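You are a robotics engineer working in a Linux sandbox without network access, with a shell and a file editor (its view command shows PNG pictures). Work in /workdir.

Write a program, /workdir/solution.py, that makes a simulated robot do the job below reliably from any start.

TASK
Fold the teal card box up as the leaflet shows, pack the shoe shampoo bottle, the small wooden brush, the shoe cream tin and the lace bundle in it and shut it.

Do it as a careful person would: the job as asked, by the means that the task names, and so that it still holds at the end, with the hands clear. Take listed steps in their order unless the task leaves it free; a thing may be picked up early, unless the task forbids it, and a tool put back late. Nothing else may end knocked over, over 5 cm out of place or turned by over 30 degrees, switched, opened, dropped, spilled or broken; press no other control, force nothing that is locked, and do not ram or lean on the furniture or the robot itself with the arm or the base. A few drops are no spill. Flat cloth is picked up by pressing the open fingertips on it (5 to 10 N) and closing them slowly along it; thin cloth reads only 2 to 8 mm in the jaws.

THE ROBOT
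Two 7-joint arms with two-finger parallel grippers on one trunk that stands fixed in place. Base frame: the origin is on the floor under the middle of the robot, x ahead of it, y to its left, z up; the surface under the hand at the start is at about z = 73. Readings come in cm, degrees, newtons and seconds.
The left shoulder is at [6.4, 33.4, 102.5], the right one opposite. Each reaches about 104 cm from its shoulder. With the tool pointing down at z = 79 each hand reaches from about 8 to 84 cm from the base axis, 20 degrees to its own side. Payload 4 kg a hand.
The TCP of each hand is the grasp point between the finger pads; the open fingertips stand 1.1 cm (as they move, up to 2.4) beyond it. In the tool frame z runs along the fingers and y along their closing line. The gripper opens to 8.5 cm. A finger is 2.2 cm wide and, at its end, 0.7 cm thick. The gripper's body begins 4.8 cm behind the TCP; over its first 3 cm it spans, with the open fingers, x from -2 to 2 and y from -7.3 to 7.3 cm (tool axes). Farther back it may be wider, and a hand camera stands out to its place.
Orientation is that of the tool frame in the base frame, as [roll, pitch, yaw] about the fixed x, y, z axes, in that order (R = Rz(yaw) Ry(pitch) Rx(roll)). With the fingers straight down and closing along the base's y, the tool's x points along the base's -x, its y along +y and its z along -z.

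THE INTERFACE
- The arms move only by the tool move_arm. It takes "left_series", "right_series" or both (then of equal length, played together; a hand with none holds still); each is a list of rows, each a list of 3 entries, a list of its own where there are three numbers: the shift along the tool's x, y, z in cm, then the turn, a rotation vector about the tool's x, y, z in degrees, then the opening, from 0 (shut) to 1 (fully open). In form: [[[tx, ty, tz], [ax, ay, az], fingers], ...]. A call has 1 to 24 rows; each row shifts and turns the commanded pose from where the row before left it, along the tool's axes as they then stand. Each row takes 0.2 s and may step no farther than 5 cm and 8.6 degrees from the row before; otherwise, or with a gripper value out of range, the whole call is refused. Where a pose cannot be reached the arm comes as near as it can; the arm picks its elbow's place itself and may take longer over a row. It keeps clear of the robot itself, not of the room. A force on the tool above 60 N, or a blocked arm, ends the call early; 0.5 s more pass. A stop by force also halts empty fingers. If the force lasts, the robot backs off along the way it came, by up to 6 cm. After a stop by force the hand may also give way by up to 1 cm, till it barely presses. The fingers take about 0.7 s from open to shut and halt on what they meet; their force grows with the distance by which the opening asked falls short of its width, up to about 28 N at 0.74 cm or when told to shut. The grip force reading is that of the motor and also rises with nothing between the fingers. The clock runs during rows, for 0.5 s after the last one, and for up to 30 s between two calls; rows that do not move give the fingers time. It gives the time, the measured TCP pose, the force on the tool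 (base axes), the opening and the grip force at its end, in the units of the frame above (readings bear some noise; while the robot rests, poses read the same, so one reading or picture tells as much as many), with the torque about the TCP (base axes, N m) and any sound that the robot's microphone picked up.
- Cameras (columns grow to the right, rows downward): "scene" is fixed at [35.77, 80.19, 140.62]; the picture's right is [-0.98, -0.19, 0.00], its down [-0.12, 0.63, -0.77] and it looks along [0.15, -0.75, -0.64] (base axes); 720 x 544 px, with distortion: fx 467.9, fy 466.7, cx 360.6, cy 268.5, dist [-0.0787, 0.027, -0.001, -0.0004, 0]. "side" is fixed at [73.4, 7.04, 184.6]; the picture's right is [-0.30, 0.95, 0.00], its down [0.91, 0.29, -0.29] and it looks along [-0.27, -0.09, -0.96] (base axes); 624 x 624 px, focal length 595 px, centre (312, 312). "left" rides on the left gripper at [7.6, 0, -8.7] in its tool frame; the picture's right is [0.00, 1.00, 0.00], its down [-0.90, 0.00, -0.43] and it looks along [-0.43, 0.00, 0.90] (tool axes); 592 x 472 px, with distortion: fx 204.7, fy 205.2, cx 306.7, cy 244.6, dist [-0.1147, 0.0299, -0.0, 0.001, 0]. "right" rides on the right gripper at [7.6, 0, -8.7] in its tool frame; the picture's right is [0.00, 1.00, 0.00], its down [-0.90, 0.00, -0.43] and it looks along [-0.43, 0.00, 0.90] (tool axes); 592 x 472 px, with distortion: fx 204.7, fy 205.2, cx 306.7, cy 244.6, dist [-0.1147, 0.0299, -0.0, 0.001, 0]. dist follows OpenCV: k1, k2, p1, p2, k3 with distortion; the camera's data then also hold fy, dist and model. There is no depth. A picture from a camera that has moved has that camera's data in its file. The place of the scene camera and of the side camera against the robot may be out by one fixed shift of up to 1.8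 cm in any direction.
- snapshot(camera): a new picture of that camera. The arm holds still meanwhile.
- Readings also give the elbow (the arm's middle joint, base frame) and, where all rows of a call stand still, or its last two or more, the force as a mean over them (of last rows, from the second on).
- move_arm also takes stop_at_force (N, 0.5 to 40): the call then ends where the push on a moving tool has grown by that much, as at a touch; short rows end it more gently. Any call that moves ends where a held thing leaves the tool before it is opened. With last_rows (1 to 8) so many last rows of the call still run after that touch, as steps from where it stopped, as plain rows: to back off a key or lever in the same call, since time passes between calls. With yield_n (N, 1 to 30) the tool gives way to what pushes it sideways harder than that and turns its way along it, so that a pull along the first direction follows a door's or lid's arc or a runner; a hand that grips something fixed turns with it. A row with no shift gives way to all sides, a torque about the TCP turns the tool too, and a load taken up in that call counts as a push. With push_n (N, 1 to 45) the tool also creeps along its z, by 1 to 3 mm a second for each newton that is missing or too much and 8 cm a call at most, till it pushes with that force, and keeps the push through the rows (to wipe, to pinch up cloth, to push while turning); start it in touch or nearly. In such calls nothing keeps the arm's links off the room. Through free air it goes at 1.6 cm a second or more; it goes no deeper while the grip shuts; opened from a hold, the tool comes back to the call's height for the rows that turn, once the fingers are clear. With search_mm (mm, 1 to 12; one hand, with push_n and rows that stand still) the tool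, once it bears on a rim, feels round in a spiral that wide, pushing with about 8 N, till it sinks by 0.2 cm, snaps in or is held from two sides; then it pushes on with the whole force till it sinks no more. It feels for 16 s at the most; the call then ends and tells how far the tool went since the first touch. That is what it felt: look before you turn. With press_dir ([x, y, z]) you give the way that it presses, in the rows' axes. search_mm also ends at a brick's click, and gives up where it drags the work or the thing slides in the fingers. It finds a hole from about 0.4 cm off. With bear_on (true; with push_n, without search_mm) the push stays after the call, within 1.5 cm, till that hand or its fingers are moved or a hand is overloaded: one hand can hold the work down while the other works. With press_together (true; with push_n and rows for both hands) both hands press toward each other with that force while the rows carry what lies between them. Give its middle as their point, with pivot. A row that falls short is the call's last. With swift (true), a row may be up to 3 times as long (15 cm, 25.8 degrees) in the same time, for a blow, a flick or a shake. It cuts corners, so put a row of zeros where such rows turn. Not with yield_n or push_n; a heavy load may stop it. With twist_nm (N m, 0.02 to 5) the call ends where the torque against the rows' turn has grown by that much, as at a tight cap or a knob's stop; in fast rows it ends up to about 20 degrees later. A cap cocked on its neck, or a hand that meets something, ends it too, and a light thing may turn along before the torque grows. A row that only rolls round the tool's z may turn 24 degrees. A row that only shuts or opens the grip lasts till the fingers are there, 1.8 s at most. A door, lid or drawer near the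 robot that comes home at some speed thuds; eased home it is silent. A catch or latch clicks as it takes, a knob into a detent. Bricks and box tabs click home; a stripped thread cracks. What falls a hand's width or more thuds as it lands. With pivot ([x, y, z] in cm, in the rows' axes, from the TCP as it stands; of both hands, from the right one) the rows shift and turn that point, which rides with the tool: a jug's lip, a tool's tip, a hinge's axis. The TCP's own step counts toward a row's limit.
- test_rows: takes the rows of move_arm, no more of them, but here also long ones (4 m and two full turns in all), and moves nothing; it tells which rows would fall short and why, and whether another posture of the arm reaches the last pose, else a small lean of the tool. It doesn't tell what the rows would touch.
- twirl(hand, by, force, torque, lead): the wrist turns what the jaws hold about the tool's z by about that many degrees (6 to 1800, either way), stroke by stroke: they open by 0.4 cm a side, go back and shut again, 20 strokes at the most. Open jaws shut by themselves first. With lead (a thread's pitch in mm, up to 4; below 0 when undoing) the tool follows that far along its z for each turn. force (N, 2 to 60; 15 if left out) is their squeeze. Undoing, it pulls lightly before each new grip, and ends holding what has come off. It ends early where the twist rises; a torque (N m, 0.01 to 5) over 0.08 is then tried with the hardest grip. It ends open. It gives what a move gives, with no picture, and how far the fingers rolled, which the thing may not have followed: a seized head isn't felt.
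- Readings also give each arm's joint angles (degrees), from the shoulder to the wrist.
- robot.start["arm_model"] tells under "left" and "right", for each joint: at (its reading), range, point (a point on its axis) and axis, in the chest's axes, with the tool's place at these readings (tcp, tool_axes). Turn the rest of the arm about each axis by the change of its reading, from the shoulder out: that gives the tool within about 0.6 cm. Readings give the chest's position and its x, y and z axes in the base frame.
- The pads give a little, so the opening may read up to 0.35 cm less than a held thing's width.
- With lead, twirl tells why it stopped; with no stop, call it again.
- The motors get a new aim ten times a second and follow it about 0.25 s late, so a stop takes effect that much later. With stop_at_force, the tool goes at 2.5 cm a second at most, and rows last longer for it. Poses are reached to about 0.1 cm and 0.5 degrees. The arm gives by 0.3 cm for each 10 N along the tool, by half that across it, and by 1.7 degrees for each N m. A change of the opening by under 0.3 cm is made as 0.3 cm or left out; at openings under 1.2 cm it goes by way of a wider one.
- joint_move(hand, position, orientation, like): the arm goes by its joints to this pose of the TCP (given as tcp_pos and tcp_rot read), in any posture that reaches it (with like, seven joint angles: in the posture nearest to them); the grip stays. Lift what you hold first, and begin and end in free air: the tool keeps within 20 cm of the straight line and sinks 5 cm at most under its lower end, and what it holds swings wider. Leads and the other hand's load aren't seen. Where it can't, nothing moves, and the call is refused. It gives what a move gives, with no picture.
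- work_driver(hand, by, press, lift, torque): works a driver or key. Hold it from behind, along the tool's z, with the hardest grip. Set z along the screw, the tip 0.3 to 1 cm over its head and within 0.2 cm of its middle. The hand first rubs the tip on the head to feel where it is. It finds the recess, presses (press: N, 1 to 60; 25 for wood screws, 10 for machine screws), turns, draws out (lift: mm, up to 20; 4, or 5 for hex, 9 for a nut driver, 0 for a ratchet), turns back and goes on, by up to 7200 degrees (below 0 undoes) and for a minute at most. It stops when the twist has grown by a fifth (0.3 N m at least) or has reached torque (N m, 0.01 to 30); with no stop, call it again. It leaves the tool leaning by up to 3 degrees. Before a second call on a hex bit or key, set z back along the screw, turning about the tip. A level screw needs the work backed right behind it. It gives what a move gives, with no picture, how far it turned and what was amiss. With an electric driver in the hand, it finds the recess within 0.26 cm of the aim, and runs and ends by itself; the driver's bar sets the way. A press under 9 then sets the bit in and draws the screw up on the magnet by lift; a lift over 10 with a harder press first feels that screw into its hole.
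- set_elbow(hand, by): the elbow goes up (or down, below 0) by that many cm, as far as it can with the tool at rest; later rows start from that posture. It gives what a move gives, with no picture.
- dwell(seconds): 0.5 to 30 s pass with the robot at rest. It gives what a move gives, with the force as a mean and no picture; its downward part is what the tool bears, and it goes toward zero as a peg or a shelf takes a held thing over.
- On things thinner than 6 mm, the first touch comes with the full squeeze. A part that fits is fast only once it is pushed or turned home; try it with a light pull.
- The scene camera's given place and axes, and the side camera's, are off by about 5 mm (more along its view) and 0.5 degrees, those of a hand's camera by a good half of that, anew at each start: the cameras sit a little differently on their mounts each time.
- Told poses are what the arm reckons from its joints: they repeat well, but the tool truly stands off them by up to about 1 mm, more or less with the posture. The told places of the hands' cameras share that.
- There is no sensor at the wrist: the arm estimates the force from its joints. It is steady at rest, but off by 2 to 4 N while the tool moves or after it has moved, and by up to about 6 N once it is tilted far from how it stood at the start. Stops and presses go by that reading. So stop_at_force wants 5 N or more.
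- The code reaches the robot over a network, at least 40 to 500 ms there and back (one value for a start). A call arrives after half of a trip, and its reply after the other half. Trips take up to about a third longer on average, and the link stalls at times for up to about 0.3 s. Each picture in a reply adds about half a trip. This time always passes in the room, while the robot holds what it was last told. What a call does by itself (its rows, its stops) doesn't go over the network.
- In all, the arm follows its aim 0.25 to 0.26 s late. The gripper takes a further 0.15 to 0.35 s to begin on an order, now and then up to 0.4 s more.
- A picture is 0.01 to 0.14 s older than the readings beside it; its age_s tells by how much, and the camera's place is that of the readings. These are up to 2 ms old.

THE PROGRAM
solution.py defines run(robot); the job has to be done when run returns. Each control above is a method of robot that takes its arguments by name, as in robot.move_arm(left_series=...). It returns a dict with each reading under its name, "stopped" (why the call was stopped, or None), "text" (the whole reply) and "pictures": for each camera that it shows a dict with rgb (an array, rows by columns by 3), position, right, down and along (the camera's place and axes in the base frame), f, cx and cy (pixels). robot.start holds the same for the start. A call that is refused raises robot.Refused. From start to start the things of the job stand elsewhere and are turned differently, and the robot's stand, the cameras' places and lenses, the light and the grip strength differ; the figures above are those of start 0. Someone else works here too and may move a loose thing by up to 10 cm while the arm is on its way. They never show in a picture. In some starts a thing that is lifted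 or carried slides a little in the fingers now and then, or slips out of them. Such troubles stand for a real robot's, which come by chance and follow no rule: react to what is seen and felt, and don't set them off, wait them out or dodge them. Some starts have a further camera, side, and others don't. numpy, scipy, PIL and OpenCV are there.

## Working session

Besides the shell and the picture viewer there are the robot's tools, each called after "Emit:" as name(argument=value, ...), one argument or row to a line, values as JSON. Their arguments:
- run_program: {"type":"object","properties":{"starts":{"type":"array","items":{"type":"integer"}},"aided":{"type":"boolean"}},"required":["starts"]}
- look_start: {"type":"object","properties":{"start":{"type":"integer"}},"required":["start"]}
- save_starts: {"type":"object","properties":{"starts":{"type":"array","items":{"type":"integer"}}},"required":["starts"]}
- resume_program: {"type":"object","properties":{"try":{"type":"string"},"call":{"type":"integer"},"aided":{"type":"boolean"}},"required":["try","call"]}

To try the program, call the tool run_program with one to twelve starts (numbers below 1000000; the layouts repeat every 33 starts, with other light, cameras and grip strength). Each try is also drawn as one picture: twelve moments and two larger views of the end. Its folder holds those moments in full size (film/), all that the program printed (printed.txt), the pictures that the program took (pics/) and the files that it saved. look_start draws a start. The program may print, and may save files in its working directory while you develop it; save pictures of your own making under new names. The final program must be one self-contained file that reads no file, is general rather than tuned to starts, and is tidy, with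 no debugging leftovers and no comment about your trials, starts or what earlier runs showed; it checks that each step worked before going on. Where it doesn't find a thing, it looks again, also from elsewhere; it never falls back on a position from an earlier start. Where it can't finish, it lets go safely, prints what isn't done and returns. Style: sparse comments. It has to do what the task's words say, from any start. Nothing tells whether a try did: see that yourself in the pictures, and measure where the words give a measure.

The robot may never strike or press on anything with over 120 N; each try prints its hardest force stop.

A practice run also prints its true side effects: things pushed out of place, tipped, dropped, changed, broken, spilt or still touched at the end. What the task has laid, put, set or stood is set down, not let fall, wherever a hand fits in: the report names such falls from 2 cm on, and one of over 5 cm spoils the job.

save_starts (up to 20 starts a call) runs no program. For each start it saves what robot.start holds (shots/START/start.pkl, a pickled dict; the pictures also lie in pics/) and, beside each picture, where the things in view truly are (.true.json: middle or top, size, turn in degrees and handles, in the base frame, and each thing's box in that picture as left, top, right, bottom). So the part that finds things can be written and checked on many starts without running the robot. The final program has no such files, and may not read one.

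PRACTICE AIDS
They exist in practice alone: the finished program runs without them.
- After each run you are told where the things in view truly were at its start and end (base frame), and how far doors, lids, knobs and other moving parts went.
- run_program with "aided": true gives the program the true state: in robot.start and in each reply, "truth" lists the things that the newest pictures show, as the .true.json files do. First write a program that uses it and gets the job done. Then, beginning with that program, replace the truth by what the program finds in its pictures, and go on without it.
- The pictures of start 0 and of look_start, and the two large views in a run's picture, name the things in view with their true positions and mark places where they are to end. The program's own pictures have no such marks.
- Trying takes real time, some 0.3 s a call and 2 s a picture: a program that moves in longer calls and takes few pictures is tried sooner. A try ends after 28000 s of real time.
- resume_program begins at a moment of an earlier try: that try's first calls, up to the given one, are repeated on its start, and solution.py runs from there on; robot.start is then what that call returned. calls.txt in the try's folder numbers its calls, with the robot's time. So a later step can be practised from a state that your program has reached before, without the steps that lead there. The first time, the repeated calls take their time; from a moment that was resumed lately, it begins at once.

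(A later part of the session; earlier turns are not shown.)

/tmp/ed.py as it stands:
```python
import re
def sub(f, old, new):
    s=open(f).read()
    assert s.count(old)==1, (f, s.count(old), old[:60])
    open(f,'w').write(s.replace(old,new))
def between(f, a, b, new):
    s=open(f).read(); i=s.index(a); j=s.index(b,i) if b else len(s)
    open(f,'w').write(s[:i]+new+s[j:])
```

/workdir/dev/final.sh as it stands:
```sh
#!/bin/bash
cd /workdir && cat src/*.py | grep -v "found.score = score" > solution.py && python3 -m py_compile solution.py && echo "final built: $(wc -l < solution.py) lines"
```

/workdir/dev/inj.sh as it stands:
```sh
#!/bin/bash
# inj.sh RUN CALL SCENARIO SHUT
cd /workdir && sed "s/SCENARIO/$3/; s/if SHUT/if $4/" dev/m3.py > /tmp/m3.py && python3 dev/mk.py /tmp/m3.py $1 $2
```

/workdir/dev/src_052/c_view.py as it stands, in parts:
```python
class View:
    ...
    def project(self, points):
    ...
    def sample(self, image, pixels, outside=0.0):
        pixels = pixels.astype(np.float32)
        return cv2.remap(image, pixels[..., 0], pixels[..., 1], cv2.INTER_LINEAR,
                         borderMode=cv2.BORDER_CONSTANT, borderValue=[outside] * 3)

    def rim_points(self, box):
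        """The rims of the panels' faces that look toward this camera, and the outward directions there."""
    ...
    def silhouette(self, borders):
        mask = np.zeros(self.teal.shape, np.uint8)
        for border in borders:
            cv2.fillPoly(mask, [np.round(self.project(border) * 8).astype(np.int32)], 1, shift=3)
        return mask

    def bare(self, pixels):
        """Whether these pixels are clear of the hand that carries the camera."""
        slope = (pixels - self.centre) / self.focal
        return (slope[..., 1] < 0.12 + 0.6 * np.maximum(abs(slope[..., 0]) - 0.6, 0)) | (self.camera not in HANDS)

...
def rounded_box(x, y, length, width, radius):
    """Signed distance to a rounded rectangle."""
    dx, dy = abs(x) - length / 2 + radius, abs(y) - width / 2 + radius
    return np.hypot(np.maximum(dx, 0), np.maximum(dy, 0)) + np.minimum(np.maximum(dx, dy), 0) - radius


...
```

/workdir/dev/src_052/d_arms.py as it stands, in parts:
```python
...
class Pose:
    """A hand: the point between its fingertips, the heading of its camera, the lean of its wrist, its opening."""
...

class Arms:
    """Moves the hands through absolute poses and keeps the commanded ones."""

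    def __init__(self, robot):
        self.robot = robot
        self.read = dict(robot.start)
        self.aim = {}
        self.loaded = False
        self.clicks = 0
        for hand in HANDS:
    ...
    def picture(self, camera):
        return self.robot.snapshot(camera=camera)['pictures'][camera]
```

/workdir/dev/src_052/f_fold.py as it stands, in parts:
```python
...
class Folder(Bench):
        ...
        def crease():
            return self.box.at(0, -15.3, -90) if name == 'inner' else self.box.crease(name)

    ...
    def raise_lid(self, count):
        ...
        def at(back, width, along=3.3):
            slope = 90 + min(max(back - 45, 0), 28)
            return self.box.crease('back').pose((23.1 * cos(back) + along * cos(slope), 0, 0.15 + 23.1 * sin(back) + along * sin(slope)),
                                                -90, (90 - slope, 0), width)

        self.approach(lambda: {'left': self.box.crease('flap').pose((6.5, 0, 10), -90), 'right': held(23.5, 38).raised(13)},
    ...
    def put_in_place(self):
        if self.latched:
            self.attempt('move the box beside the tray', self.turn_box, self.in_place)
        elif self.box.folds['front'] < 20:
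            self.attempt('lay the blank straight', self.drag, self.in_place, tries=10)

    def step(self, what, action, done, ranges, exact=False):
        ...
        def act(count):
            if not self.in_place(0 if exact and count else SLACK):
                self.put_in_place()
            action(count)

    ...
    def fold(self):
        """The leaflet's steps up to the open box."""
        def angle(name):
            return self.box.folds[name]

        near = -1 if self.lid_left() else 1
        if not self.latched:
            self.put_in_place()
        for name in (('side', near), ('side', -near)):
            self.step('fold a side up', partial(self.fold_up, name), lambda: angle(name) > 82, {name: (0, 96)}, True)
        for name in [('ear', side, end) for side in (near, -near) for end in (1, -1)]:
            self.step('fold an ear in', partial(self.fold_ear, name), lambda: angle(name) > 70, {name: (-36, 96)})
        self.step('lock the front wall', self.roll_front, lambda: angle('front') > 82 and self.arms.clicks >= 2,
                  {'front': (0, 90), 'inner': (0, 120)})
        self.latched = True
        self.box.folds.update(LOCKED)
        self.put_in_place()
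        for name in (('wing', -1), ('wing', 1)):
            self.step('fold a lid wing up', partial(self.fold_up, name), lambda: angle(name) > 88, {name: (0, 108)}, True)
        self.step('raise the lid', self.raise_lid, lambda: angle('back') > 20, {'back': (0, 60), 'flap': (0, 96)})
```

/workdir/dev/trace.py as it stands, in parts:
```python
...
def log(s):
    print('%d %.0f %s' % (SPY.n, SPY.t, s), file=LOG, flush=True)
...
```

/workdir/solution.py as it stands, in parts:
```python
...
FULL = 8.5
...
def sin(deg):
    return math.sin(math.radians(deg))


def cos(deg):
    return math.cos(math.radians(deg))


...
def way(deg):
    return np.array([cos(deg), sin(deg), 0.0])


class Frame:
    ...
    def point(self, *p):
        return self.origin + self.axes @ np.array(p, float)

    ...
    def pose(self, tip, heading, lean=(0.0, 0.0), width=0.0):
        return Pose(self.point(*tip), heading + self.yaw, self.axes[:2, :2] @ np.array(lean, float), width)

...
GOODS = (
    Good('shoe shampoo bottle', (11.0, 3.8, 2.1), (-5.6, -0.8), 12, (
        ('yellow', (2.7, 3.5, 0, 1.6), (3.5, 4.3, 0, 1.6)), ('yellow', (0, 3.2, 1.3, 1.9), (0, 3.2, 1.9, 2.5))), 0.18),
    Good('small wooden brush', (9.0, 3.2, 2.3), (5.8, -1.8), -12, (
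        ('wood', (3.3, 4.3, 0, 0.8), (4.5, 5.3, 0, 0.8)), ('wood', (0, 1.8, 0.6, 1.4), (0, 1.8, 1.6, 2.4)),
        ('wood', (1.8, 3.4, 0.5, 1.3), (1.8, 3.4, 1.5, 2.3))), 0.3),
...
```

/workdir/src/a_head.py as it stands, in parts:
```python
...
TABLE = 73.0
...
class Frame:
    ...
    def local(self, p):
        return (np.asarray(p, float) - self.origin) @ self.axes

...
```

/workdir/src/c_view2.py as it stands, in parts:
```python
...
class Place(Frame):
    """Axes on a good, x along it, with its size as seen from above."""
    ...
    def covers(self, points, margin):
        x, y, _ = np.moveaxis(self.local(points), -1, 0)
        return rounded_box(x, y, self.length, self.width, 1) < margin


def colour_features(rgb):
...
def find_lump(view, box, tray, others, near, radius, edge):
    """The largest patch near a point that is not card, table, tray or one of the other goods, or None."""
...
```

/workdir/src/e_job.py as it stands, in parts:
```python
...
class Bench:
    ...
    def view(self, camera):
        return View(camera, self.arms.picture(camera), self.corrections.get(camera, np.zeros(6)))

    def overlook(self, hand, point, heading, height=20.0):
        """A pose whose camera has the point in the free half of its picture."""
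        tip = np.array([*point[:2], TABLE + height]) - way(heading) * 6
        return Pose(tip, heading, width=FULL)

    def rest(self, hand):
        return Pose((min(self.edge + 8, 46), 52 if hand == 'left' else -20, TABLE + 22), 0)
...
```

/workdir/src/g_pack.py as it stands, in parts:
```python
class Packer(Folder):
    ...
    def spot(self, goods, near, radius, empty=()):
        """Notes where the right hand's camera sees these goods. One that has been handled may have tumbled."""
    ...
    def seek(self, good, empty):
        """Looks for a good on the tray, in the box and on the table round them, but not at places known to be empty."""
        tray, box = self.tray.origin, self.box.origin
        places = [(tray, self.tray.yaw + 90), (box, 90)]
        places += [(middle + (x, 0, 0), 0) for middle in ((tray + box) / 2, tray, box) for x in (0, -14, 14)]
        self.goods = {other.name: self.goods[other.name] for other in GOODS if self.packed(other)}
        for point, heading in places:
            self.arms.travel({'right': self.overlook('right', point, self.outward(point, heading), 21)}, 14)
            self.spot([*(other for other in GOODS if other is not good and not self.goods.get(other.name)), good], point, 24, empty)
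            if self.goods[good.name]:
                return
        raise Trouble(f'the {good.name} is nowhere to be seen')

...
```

View /tmp/o.png

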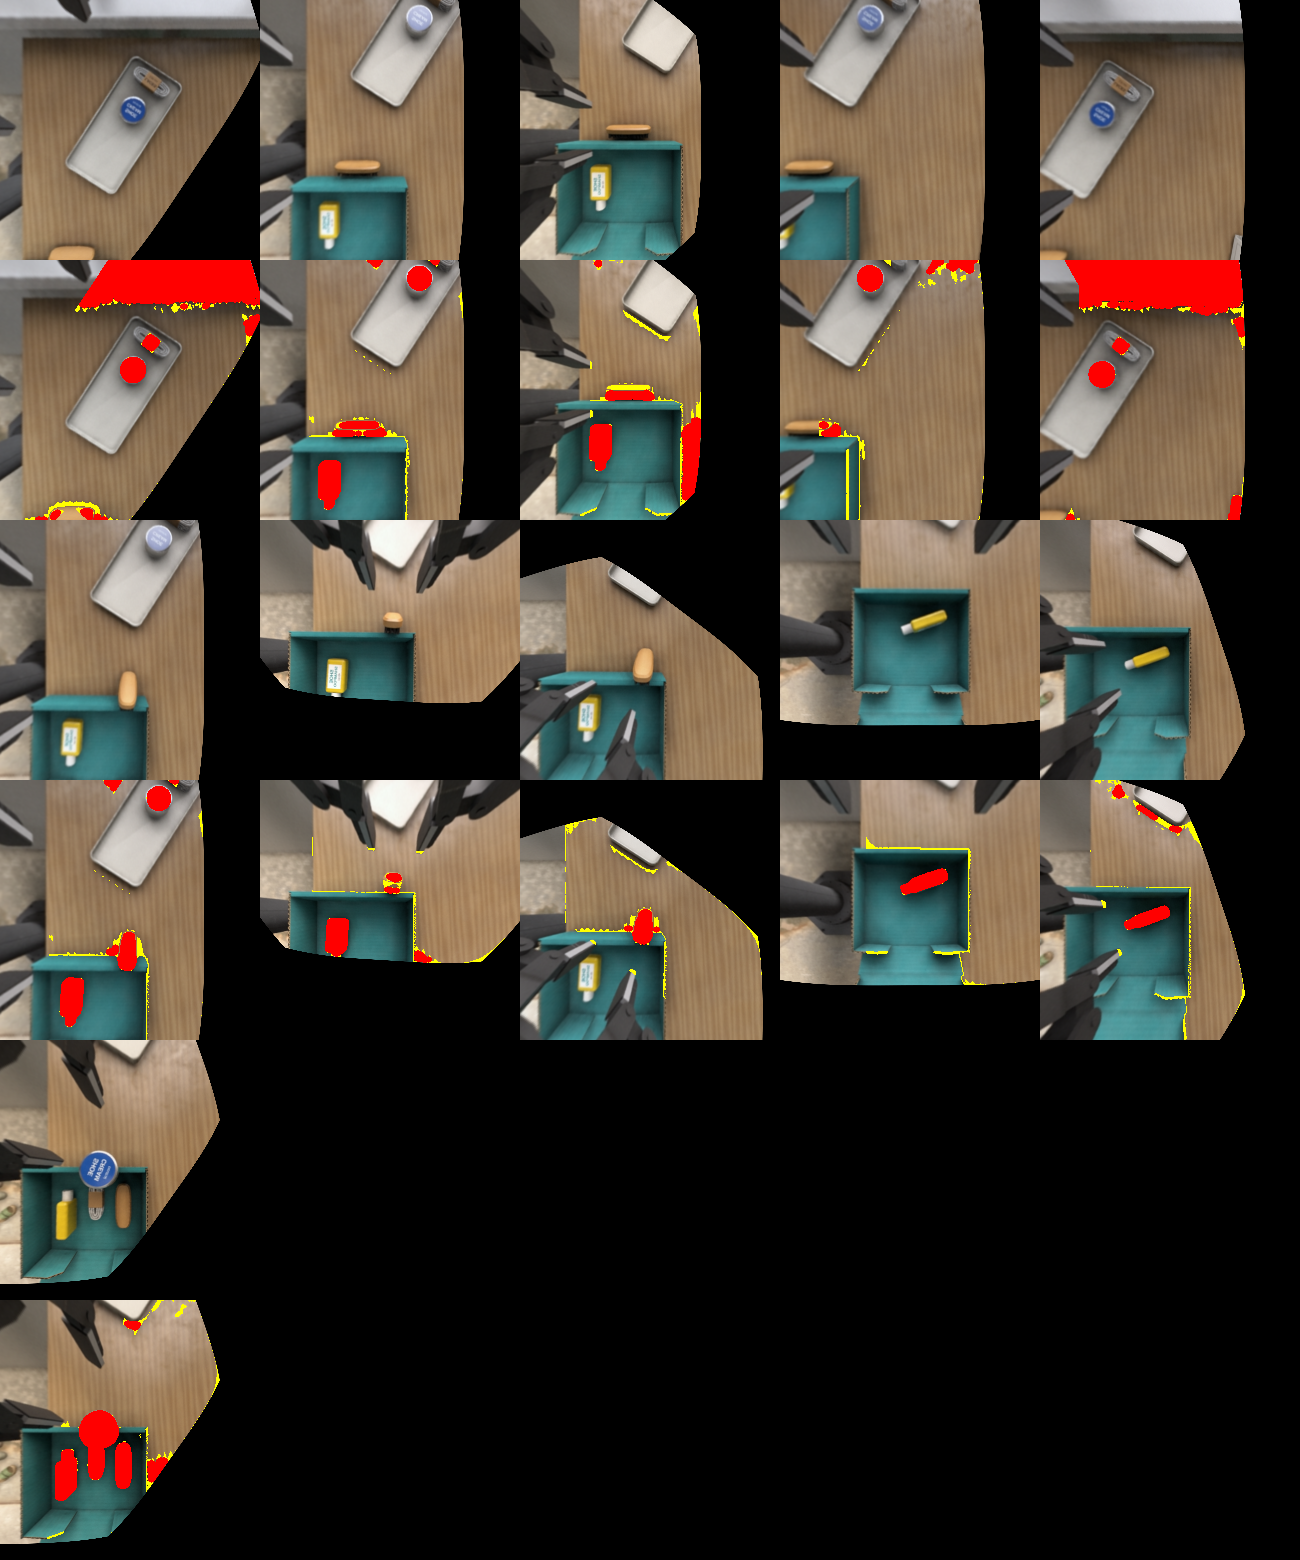

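```bash
cd /workdir && python3 - <<'EOF'
exec(open('tools/ed.py').read())
f='src/c_view2.py'
between(f, 'def find_lump(', None, '''def find_lump(view, box, tray, others, near, radius, edge):
    """The largest patch near a point, on the way from tray to box, that is none of these nor table nor another good, or None."""
    step = 0.2
    span = np.arange(-radius - 6, radius + 6, step)
    x, y = np.meshgrid(near[0] + span, near[1] + span)
    points = np.stack([x, y, np.full(x.shape, TABLE + 2.5)], -1)
    pixels = view.project(points)
    rgb, warm, teal = view.sample(view.rgb, pixels), view.sample(view.warm, pixels, np.nan), view.sample(view.teal, pixels)
    card = cv2.erode(view.silhouette(view.rim_points(box)[2]), np.ones((5, 5))).astype(np.float32)
    depth = rounded_box(*np.moveaxis(tray.local(points), 2, 0)[:2], 27.5, 12.5, 1.5)
    shown = np.isfinite(warm) & view.bare(pixels) & (x > edge + 1.5)
    wood, light = shown & (abs(warm - 0.28) < 0.16), np.log(rgb.sum(2) + 20)
    even = abs(light - cv2.blur(light * wood, (61, 61)) / (cv2.blur(wood * 1.0, (61, 61)) + 1e-6)) < 0.2
    ground = wood & (depth > -1.5) & (even | (depth < 2)) | (abs(warm - 0.08) < 0.11) & (depth < 2)
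    plain = (teal > 0.15) & (colour_features(rgb)['blue'] < 0.6) | ground & (view.sample(card, pixels) < 0.5)
    for place in others:
        plain |= place.covers(points, 0.7)
    odd = (shown & ~plain).astype(np.uint8)
    for operation, size in ((cv2.MORPH_OPEN, 3), (cv2.MORPH_CLOSE, 5), (cv2.MORPH_OPEN, 9)):
        odd = cv2.morphologyEx(odd, operation, cv2.getStructuringElement(cv2.MORPH_ELLIPSE, (size, size)))
    outlines = cv2.findContours(odd, cv2.RETR_EXTERNAL, cv2.CHAIN_APPROX_NONE)[0]
    for outline in sorted(outlines, key=cv2.contourArea, reverse=True):
        middle, size, yaw = cv2.minAreaRect(outline)
        width, length = np.sort(size) * step + step
        place = Place(*(near[:2] + span[0] + np.array(middle) * step), yaw + 90 * (size[1] > size[0]), length, width, True)
        astray = np.linalg.norm(np.linspace(tray.origin, box.origin, 12) - place.origin, axis=1).min() > 15
        if cv2.contourArea(outline) * step ** 2 > 7 and width < 7 and length < 14:
            if not astray and np.linalg.norm(place.origin - near) < radius:
                return place
    return None


''')
EOF
python3 tools/lumptest.py 062:347,351,353,363,369 060:353,355,367 061:307,309 2>&1 | tail -20
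```

```text
062 347 (-0.1 0.1 -41) brush NONE TRUE [51.2, -7.5, 74.5] t72 cpu1.0 -> (array([ 63.5, -37.8,  73. ]), 90, np.float64(5.2), np.float64(5.2))
062 351 ush sc0.52 err(0.1 0.4 0) TRUE [51.2, -7.5, 74.5] t72 cpu0.4 -> (array([51.6, -7.6, 73. ]), 180, np.float64(10.4), np.float64(3.2))
062 353 353 676 SPOT brush NONE TRUE [51.2, -7.5, 74.5] t72 cpu0.3 -> (array([45.5,  3.7, 73. ]), 90, np.float64(9.4), np.float64(4.6))
062 363 363 694 SPOT brush NONE TRUE [51.2, -7.5, 74.5] t72 cpu0.4 -> (array([55.5, -7.6, 73. ]), 0, np.float64(4.4), np.float64(3.2))
062 369 5.8x2.0 err(-32.8 43.0 0) TRUE [51.2, -7.5, 74.5] t72 cpu0.5 -> (array([ 63.4, -37.7,  73. ]), 90, np.float64(5.4), np.float64(5.4))
060 353 ush sc0.41 err(0.6 0.1 0) TRUE [57.5, -8.0, 77.1] t63 cpu0.4 -> (array([57.1, -7.2, 73. ]), 45, np.float64(7.0), np.float64(7.0))
060 355 355 680 SPOT brush NONE TRUE [57.5, -8.0, 77.1] t63 cpu0.2 -> (array([46.3,  2.5, 73. ]), 94, np.float64(7.9), np.float64(4.6))
060 367 P 4.0x2.8 err(3.3 0.3 86) TRUE [57.5, -8.0, 77.1] t63 cpu0.2 -> (array([57. , -7.3, 73. ]), 135, np.float64(6.7), np.float64(6.6))
061 307 2.6 -4.2) err(-0.2 0.4 2) TRUE [53.0, -0.1, 75.2] t90 cpu0.4 -> (array([53.1, -0.5, 73. ]), 162, np.float64(10.1), np.float64(3.2))
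061 309 2.2 -3.7) err(0.3 0.0 -0) TRUE [53.0, -0.1, 75.2] t90 cpu0.2 -> (array([52.7, -0. , 73. ]), 162, np.float64(9.7), np.float64(2.9))
```

View /tmp/o.png

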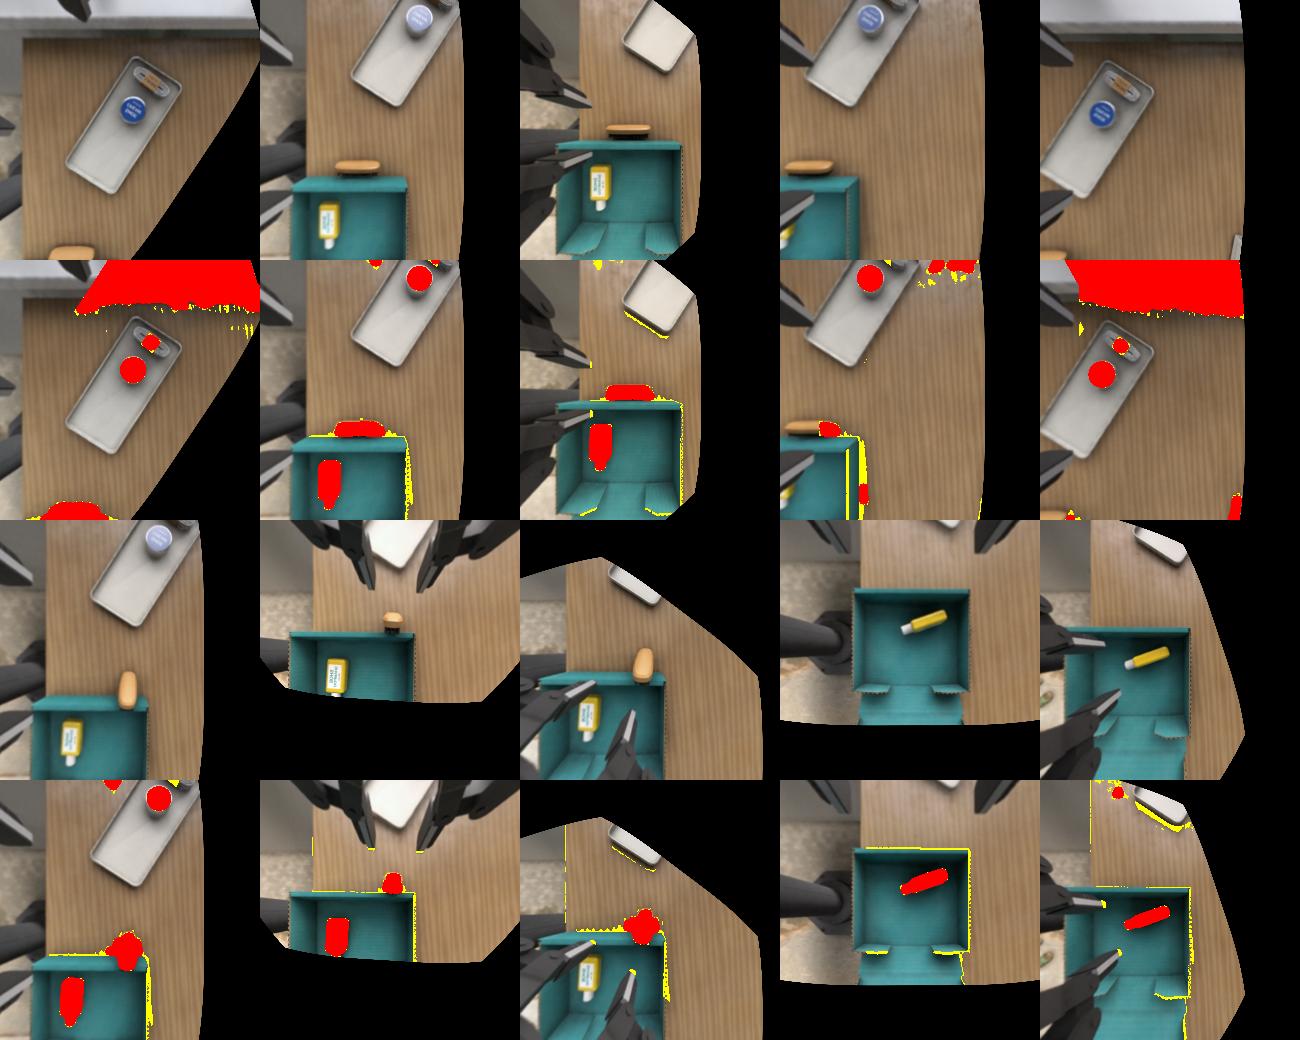

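```bash
cd /workdir && python3 - <<'EOF'
exec(open('tools/ed.py').read())
f='src/c_view2.py'
sub(f, '''    even = abs(light - cv2.blur(light * wood, (61, 61)) / (cv2.blur(wood * 1.0, (61, 61)) + 1e-6)) < 0.2
''', '''    contrast = light - cv2.blur(light * wood, (61, 61)) / (cv2.blur(wood * 1.0, (61, 61)) + 1e-6)
    even = (contrast > -0.5) & (contrast < 0.17)
''')
EOF
python3 tools/lumptest.py 062:351,353 060:353,355,367 2>&1 | tail -20;  dev/inj.sh 052_start73 277 "dict(bottle=['wall'], brush=['wall'], bundle=['wall'], tin=['wall'])" True
```

```text
062 351 ush sc0.52 err(0.1 0.4 0) TRUE [51.2, -7.5, 74.5] t72 cpu0.4 -> (array([51.2, -7.6, 73. ]), 180, np.float64(7.6), np.float64(3.2))
062 353 353 676 SPOT brush NONE TRUE [51.2, -7.5, 74.5] t72 cpu0.3 -> (array([45.5,  3.7, 73. ]), 90, np.float64(9.4), np.float64(4.6))
060 353 ush sc0.41 err(0.6 0.1 0) TRUE [57.5, -8.0, 77.1] t63 cpu0.4 -> (array([57.1, -7.1, 73. ]), 90, np.float64(7.8), np.float64(4.0))
060 355 355 680 SPOT brush NONE TRUE [57.5, -8.0, 77.1] t63 cpu0.2 -> (array([46.3,  2.5, 73. ]), 94, np.float64(7.9), np.float64(4.6))
060 367 P 4.0x2.8 err(3.3 0.3 86) TRUE [57.5, -8.0, 77.1] t63 cpu0.2 -> (array([57., -7., 73.]), 90, np.float64(7.2), np.float64(4.0))
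built
```

Emit:
resume_program(
  try="052_start73",
  call=277,
  aided=true,
)

```text
start 73: the program ran to its end; ended at 1082 s after 283 calls; force stops 0; side effects: shoe shampoo bottle was let fall 3 cm into its place; picture: runs/063_start73/film.png
truly, at the start (base frame, cm): teal card box middle [60.6, 23.8, 73.1], turned -24.0 degrees; shoe shampoo bottle middle [56.2, -26.4, 74.4], turned 35.0 degrees; teal card box inside top [60.7, 23.9, 73.3], turned -24.0 degrees; small wooden brush middle [59.9, -31.9, 74.5], turned 30.0 degrees; shoe cream tin middle [63.6, -37.8, 74.4], turned 33.0 degrees; lace bundle middle [67.4, -43.6, 74.3], turned 37.0 degrees; cream goods tray middle [61.7, -34.8, 73.6], turned 33.0 degrees; teal card box inner wall middle [53.0, 6.9, 73.1], turned to 0.0 degrees (shut 90.0, open 0.0); teal card box left front ear middle [43.9, 18.5, 73.1], turned to -0.0 degrees (shut 90.0, open 0.0); teal card box wall top middle [54.3, 9.8, 73.1], turned to -0.0 degrees (shut 90.0, open 0.0); teal card box front wall middle [55.6, 12.8, 73.1], turned to -0.0 degrees (shut 90.0, open 0.0); teal card box left side middle [48.8, 29.2, 73.1], turned to 0.0 degrees (shut 90.0, open 0.0); teal card box right front ear middle [67.6, 7.6, 73.1], turned to -0.0 degrees (shut 90.0, open 0.0)
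truly, at the end (base frame, cm): teal card box middle [50.9, 3.7, 73.1], turned 0.0 degrees; shoe shampoo bottle middle [45.9, 3.5, 74.3], turned 97.0 degrees; teal card box inside top [50.9, 3.9, 73.3], turned 0.0 degrees; small wooden brush middle [57.2, 2.2, 74.4], turned 90.0 degrees; shoe cream tin middle [50.7, 10.0, 74.3], turned 176.0 degrees; lace bundle middle [51.5, 0.9, 74.2], turned -90.0 degrees; teal card box wall top middle [51.0, -5.2, 79.0], turned to 81.7 degrees (shut 90.0, open 0.0); teal card box front wall middle [51.0, -5.5, 76.1], turned to 89.6 degrees (shut 90.0, open 0.0); teal card box inner wall middle [51.0, -4.8, 76.2], turned to 97.5 degrees (shut 90.0, open 0.0); teal card box lid flap middle [51.0, -4.3, 76.1], turned to 86.5 degrees (shut 90.0, open 0.0); teal card box lid middle [50.9, 4.4, 78.7], turned to 93.4 degrees (shut 90.0, open 0.0); teal card box left lid wing middle [41.4, 4.1, 76.5], turned to 94.7 degrees (shut 90.0, open 0.0); teal card box left side middle [40.8, 3.7, 76.1], turned to 89.9 degrees (shut 90.0, open 0.0); cream goods tray middle [61.7, -34.8, 73.6], turned 33.0 degrees; teal card box right lid wing middle [60.4, 4.1, 76.5], turned to 94.8 degrees (shut 90.0, open 0.0); teal card box right side middle [61.1, 3.7, 76.1], turned to 89.5 degrees (shut 90.0, open 0.0)
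truly, parts that move: teal card box inner wall turns from 90 (shut) to 0 (open) degrees: 0 at the start, 0 to 97.5 on the way, 97.5 at the end; teal card box left front ear turns from 90 (shut) to 0 (open) degrees: -0 at the start, -0 to 89.6 on the way, 89.6 at the end; teal card box wall top turns from 90 (shut) to 0 (open) degrees: -0 at the start, -0 to 83.8 on the way, 81.7 at the end; teal card box front wall turns from 90 (shut) to 0 (open) degrees: -0 at the start, -0 to 89.7 on the way, 89.6 at the end; teal card box left side turns from 90 (shut) to 0 (open) degrees: 0 at the start, 0 to 89.9 on the way, 89.9 at the end; teal card box right front ear turns from 90 (shut) to 0 (open) degrees: -0 at the start, -0 to 89.6 on the way, 89.6 at the end; teal card box lid flap turns from 90 (shut) to 0 (open) degrees: 45.7 at the start, 45.7 to 103.9 on the way, 86.5 at the end; teal card box right side turns from 90 (shut) to 0 (open) degrees: 88.9 at the start, 88.9 to 89.5 on the way, 89.5 at the end
pack the shoe shampoo bottle: injected drop
pack the small wooden brush: injected drop
pack the small wooden brush: the small wooden brush is nowhere to be seen
pack the lace bundle: injected drop
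pack the shoe cream tin: injected drop
end 559 1076.6 ['pack the shoe shampoo bottle', 'pack the small wooden brush', 'pack the small wooden brush', 'pack the lace bundle', 'pack the shoe cream tin']
```

```bash
cd /workdir && python3 - <<'EOF'
exec(open('tools/ed.py').read())
sub('src/f_fold.py', '''        if not self.latched:
            self.put_in_place()
        for name in (('side', near)''', '''        self.put_in_place()
        for name in (('side', near)''')
EOF
dev/final.sh && python3 - <<'EOF'
import ast,re,collections
s=open('/workdir/solution.py').read(); t=ast.parse(s)
words=collections.Counter(re.findall(r'[A-Za-z_]\w*',s))
names=set()
for n in ast.walk(t):
    if isinstance(n,(ast.FunctionDef,ast.ClassDef)): names.add(n.name)
    if isinstance(n,ast.Name): names.add(n.id)
    if isinstance(n,ast.Attribute) and isinstance(n.ctx,ast.Store): names.add(n.attr)
    if isinstance(n,ast.arg): names.add(n.arg)
print([n for n in names if words[n]<2])
for f in ast.walk(t):
    if isinstance(f,ast.FunctionDef):
        st={n.id for n in ast.walk(f) if isinstance(n,ast.Name) and isinstance(n.ctx,ast.Store)}|{a.arg for a in f.args.args}
        ld={n.id for n in ast.walk(f) if isinstance(n,ast.Name) and isinstance(n.ctx,ast.Load)}
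        u=st-ld-{'_','self'}
        if u: print(f.name,u)
print([ (i+1,len(l)) for i,l in enumerate(s.splitlines()) if len(l)>130])
print(re.findall(r'\n\n\n\n+',s).__len__())
EOF
grep -n "#" solution.py; cp -r src dev/src_064
```

```text
final built: 1543 lines
['Exception', 'bool', 'run', 'reversed', 'staticmethod', 'str', 'iter', 'getattr', 'isinstance', 'tuple']
overlook {'hand'}
[(790, 131), (1259, 137), (1344, 132)]
0
69:# The blank in its own axes: x across it, y from the front wall to the lid.
519:# Balls (x, y, z, radius in the tool's axes) that cover fingers, gripper, camera and wrist.
679:            # Card that is meant to slide in the jaws counts as a lost load, too.
924:            # An arm that lags much farther behind its aim counts as blocked.
975:# The folds of the rolled front wall when it is let go, without and with its tabs in their slots.
1039:        # A push toward the robot makes the arm rise, so the finger is sent deeper to keep it on the table.
```

```bash
cd /workdir && python3 - <<'EOF'
exec(open('tools/ed.py').read())
import glob
sub('src/e_job.py', '''    def overlook(self, hand, point, heading, height=20.0):
        """A pose whose camera has the point in the free half of its picture."""
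        tip = np.array([*point[:2], TABLE + height]) - way(heading) * 6
        return Pose(tip, heading, width=FULL)

''', '')
sub('src/d_arms.py', '''class Arms:
''', '''def overlook(point, heading, height):
    """A pose whose camera has the point in the free half of its picture."""
    return Pose(np.array([*point[:2], TABLE + height]) - way(heading) * 6, heading, width=FULL)


class Arms:
''')
for f in glob.glob('src/*.py'):
    s=open(f).read(); s2=re.sub(r"self\.overlook\('(left|right)', ", "overlook(", s)
    if s2!=s: open(f,'w').write(s2)
sub('src/f_fold.py', '''            return self.box.crease('back').pose((23.1 * cos(back) + along * cos(slope), 0, 0.15 + 23.1 * sin(back) + along * sin(slope)),
                                                -90, (90 - slope, 0), width)
''', '''            tip = 23.1 * cos(back) + along * cos(slope), 0, 0.15 + 23.1 * sin(back) + along * sin(slope)
            return self.box.crease('back').pose(tip, -90, (90 - slope, 0), width)
''')
sub('src/g_pack.py', '''            self.spot([*(other for other in GOODS if other is not good and not self.goods.get(other.name)), good], point, 24, empty)
''', '''            missing = [other for other in GOODS if other is not good and not self.goods.get(other.name)]
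            self.spot([*missing, good], point, 24, empty)
''')
EOF
grep -n "overlook" src/*.py dev/trace.py dev/m2.py | cut -c1-190; dev/final.sh; rm -rf dev/src_064; cp -r src dev/src_064; md5sum solution.py
```

```text
src/d_arms.py:81:def overlook(point, heading, height):
src/e_job.py:34:            arms.travel({'left': overlook((x, y), -90, 28), 'right': overlook((x, y - 45), 90, 28)}, 24)
src/e_job.py:41:                arms.travel({'left': overlook(middle + (0, 8, 0), left, 19),
src/e_job.py:42:                             'right': overlook(*right)}, 16, settle=2)
src/e_job.py:130:                arms.travel({'left': overlook(middle + (x, y, 0), heading, height + rise)}, height)
src/f_fold.py:301:        arms.move({'right': [arms.aim['right'].raised(13), overlook(self.box.point(14, 6, 0), 90, 17)],
src/g_pack.py:30:            self.arms.travel({'right': overlook(point, self.outward(point, heading), 21)}, 14)
src/g_pack.py:137:        self.arms.travel({'right': overlook(self.box.point(0, -1, 0), self.box.yaw + 90, 15)}, 9)
src/g_pack.py:194:        self.arms.travel({'left': overlook(self.box.point(-14, 0, 0), -90, 22),
src/g_pack.py:195:                          'right': overlook(self.box.point(14, -1, 0), 90, 22)}, 22)
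final built: 1544 lines
bd7cd8e57bb7784313e5a949f6629060  solution.py
```

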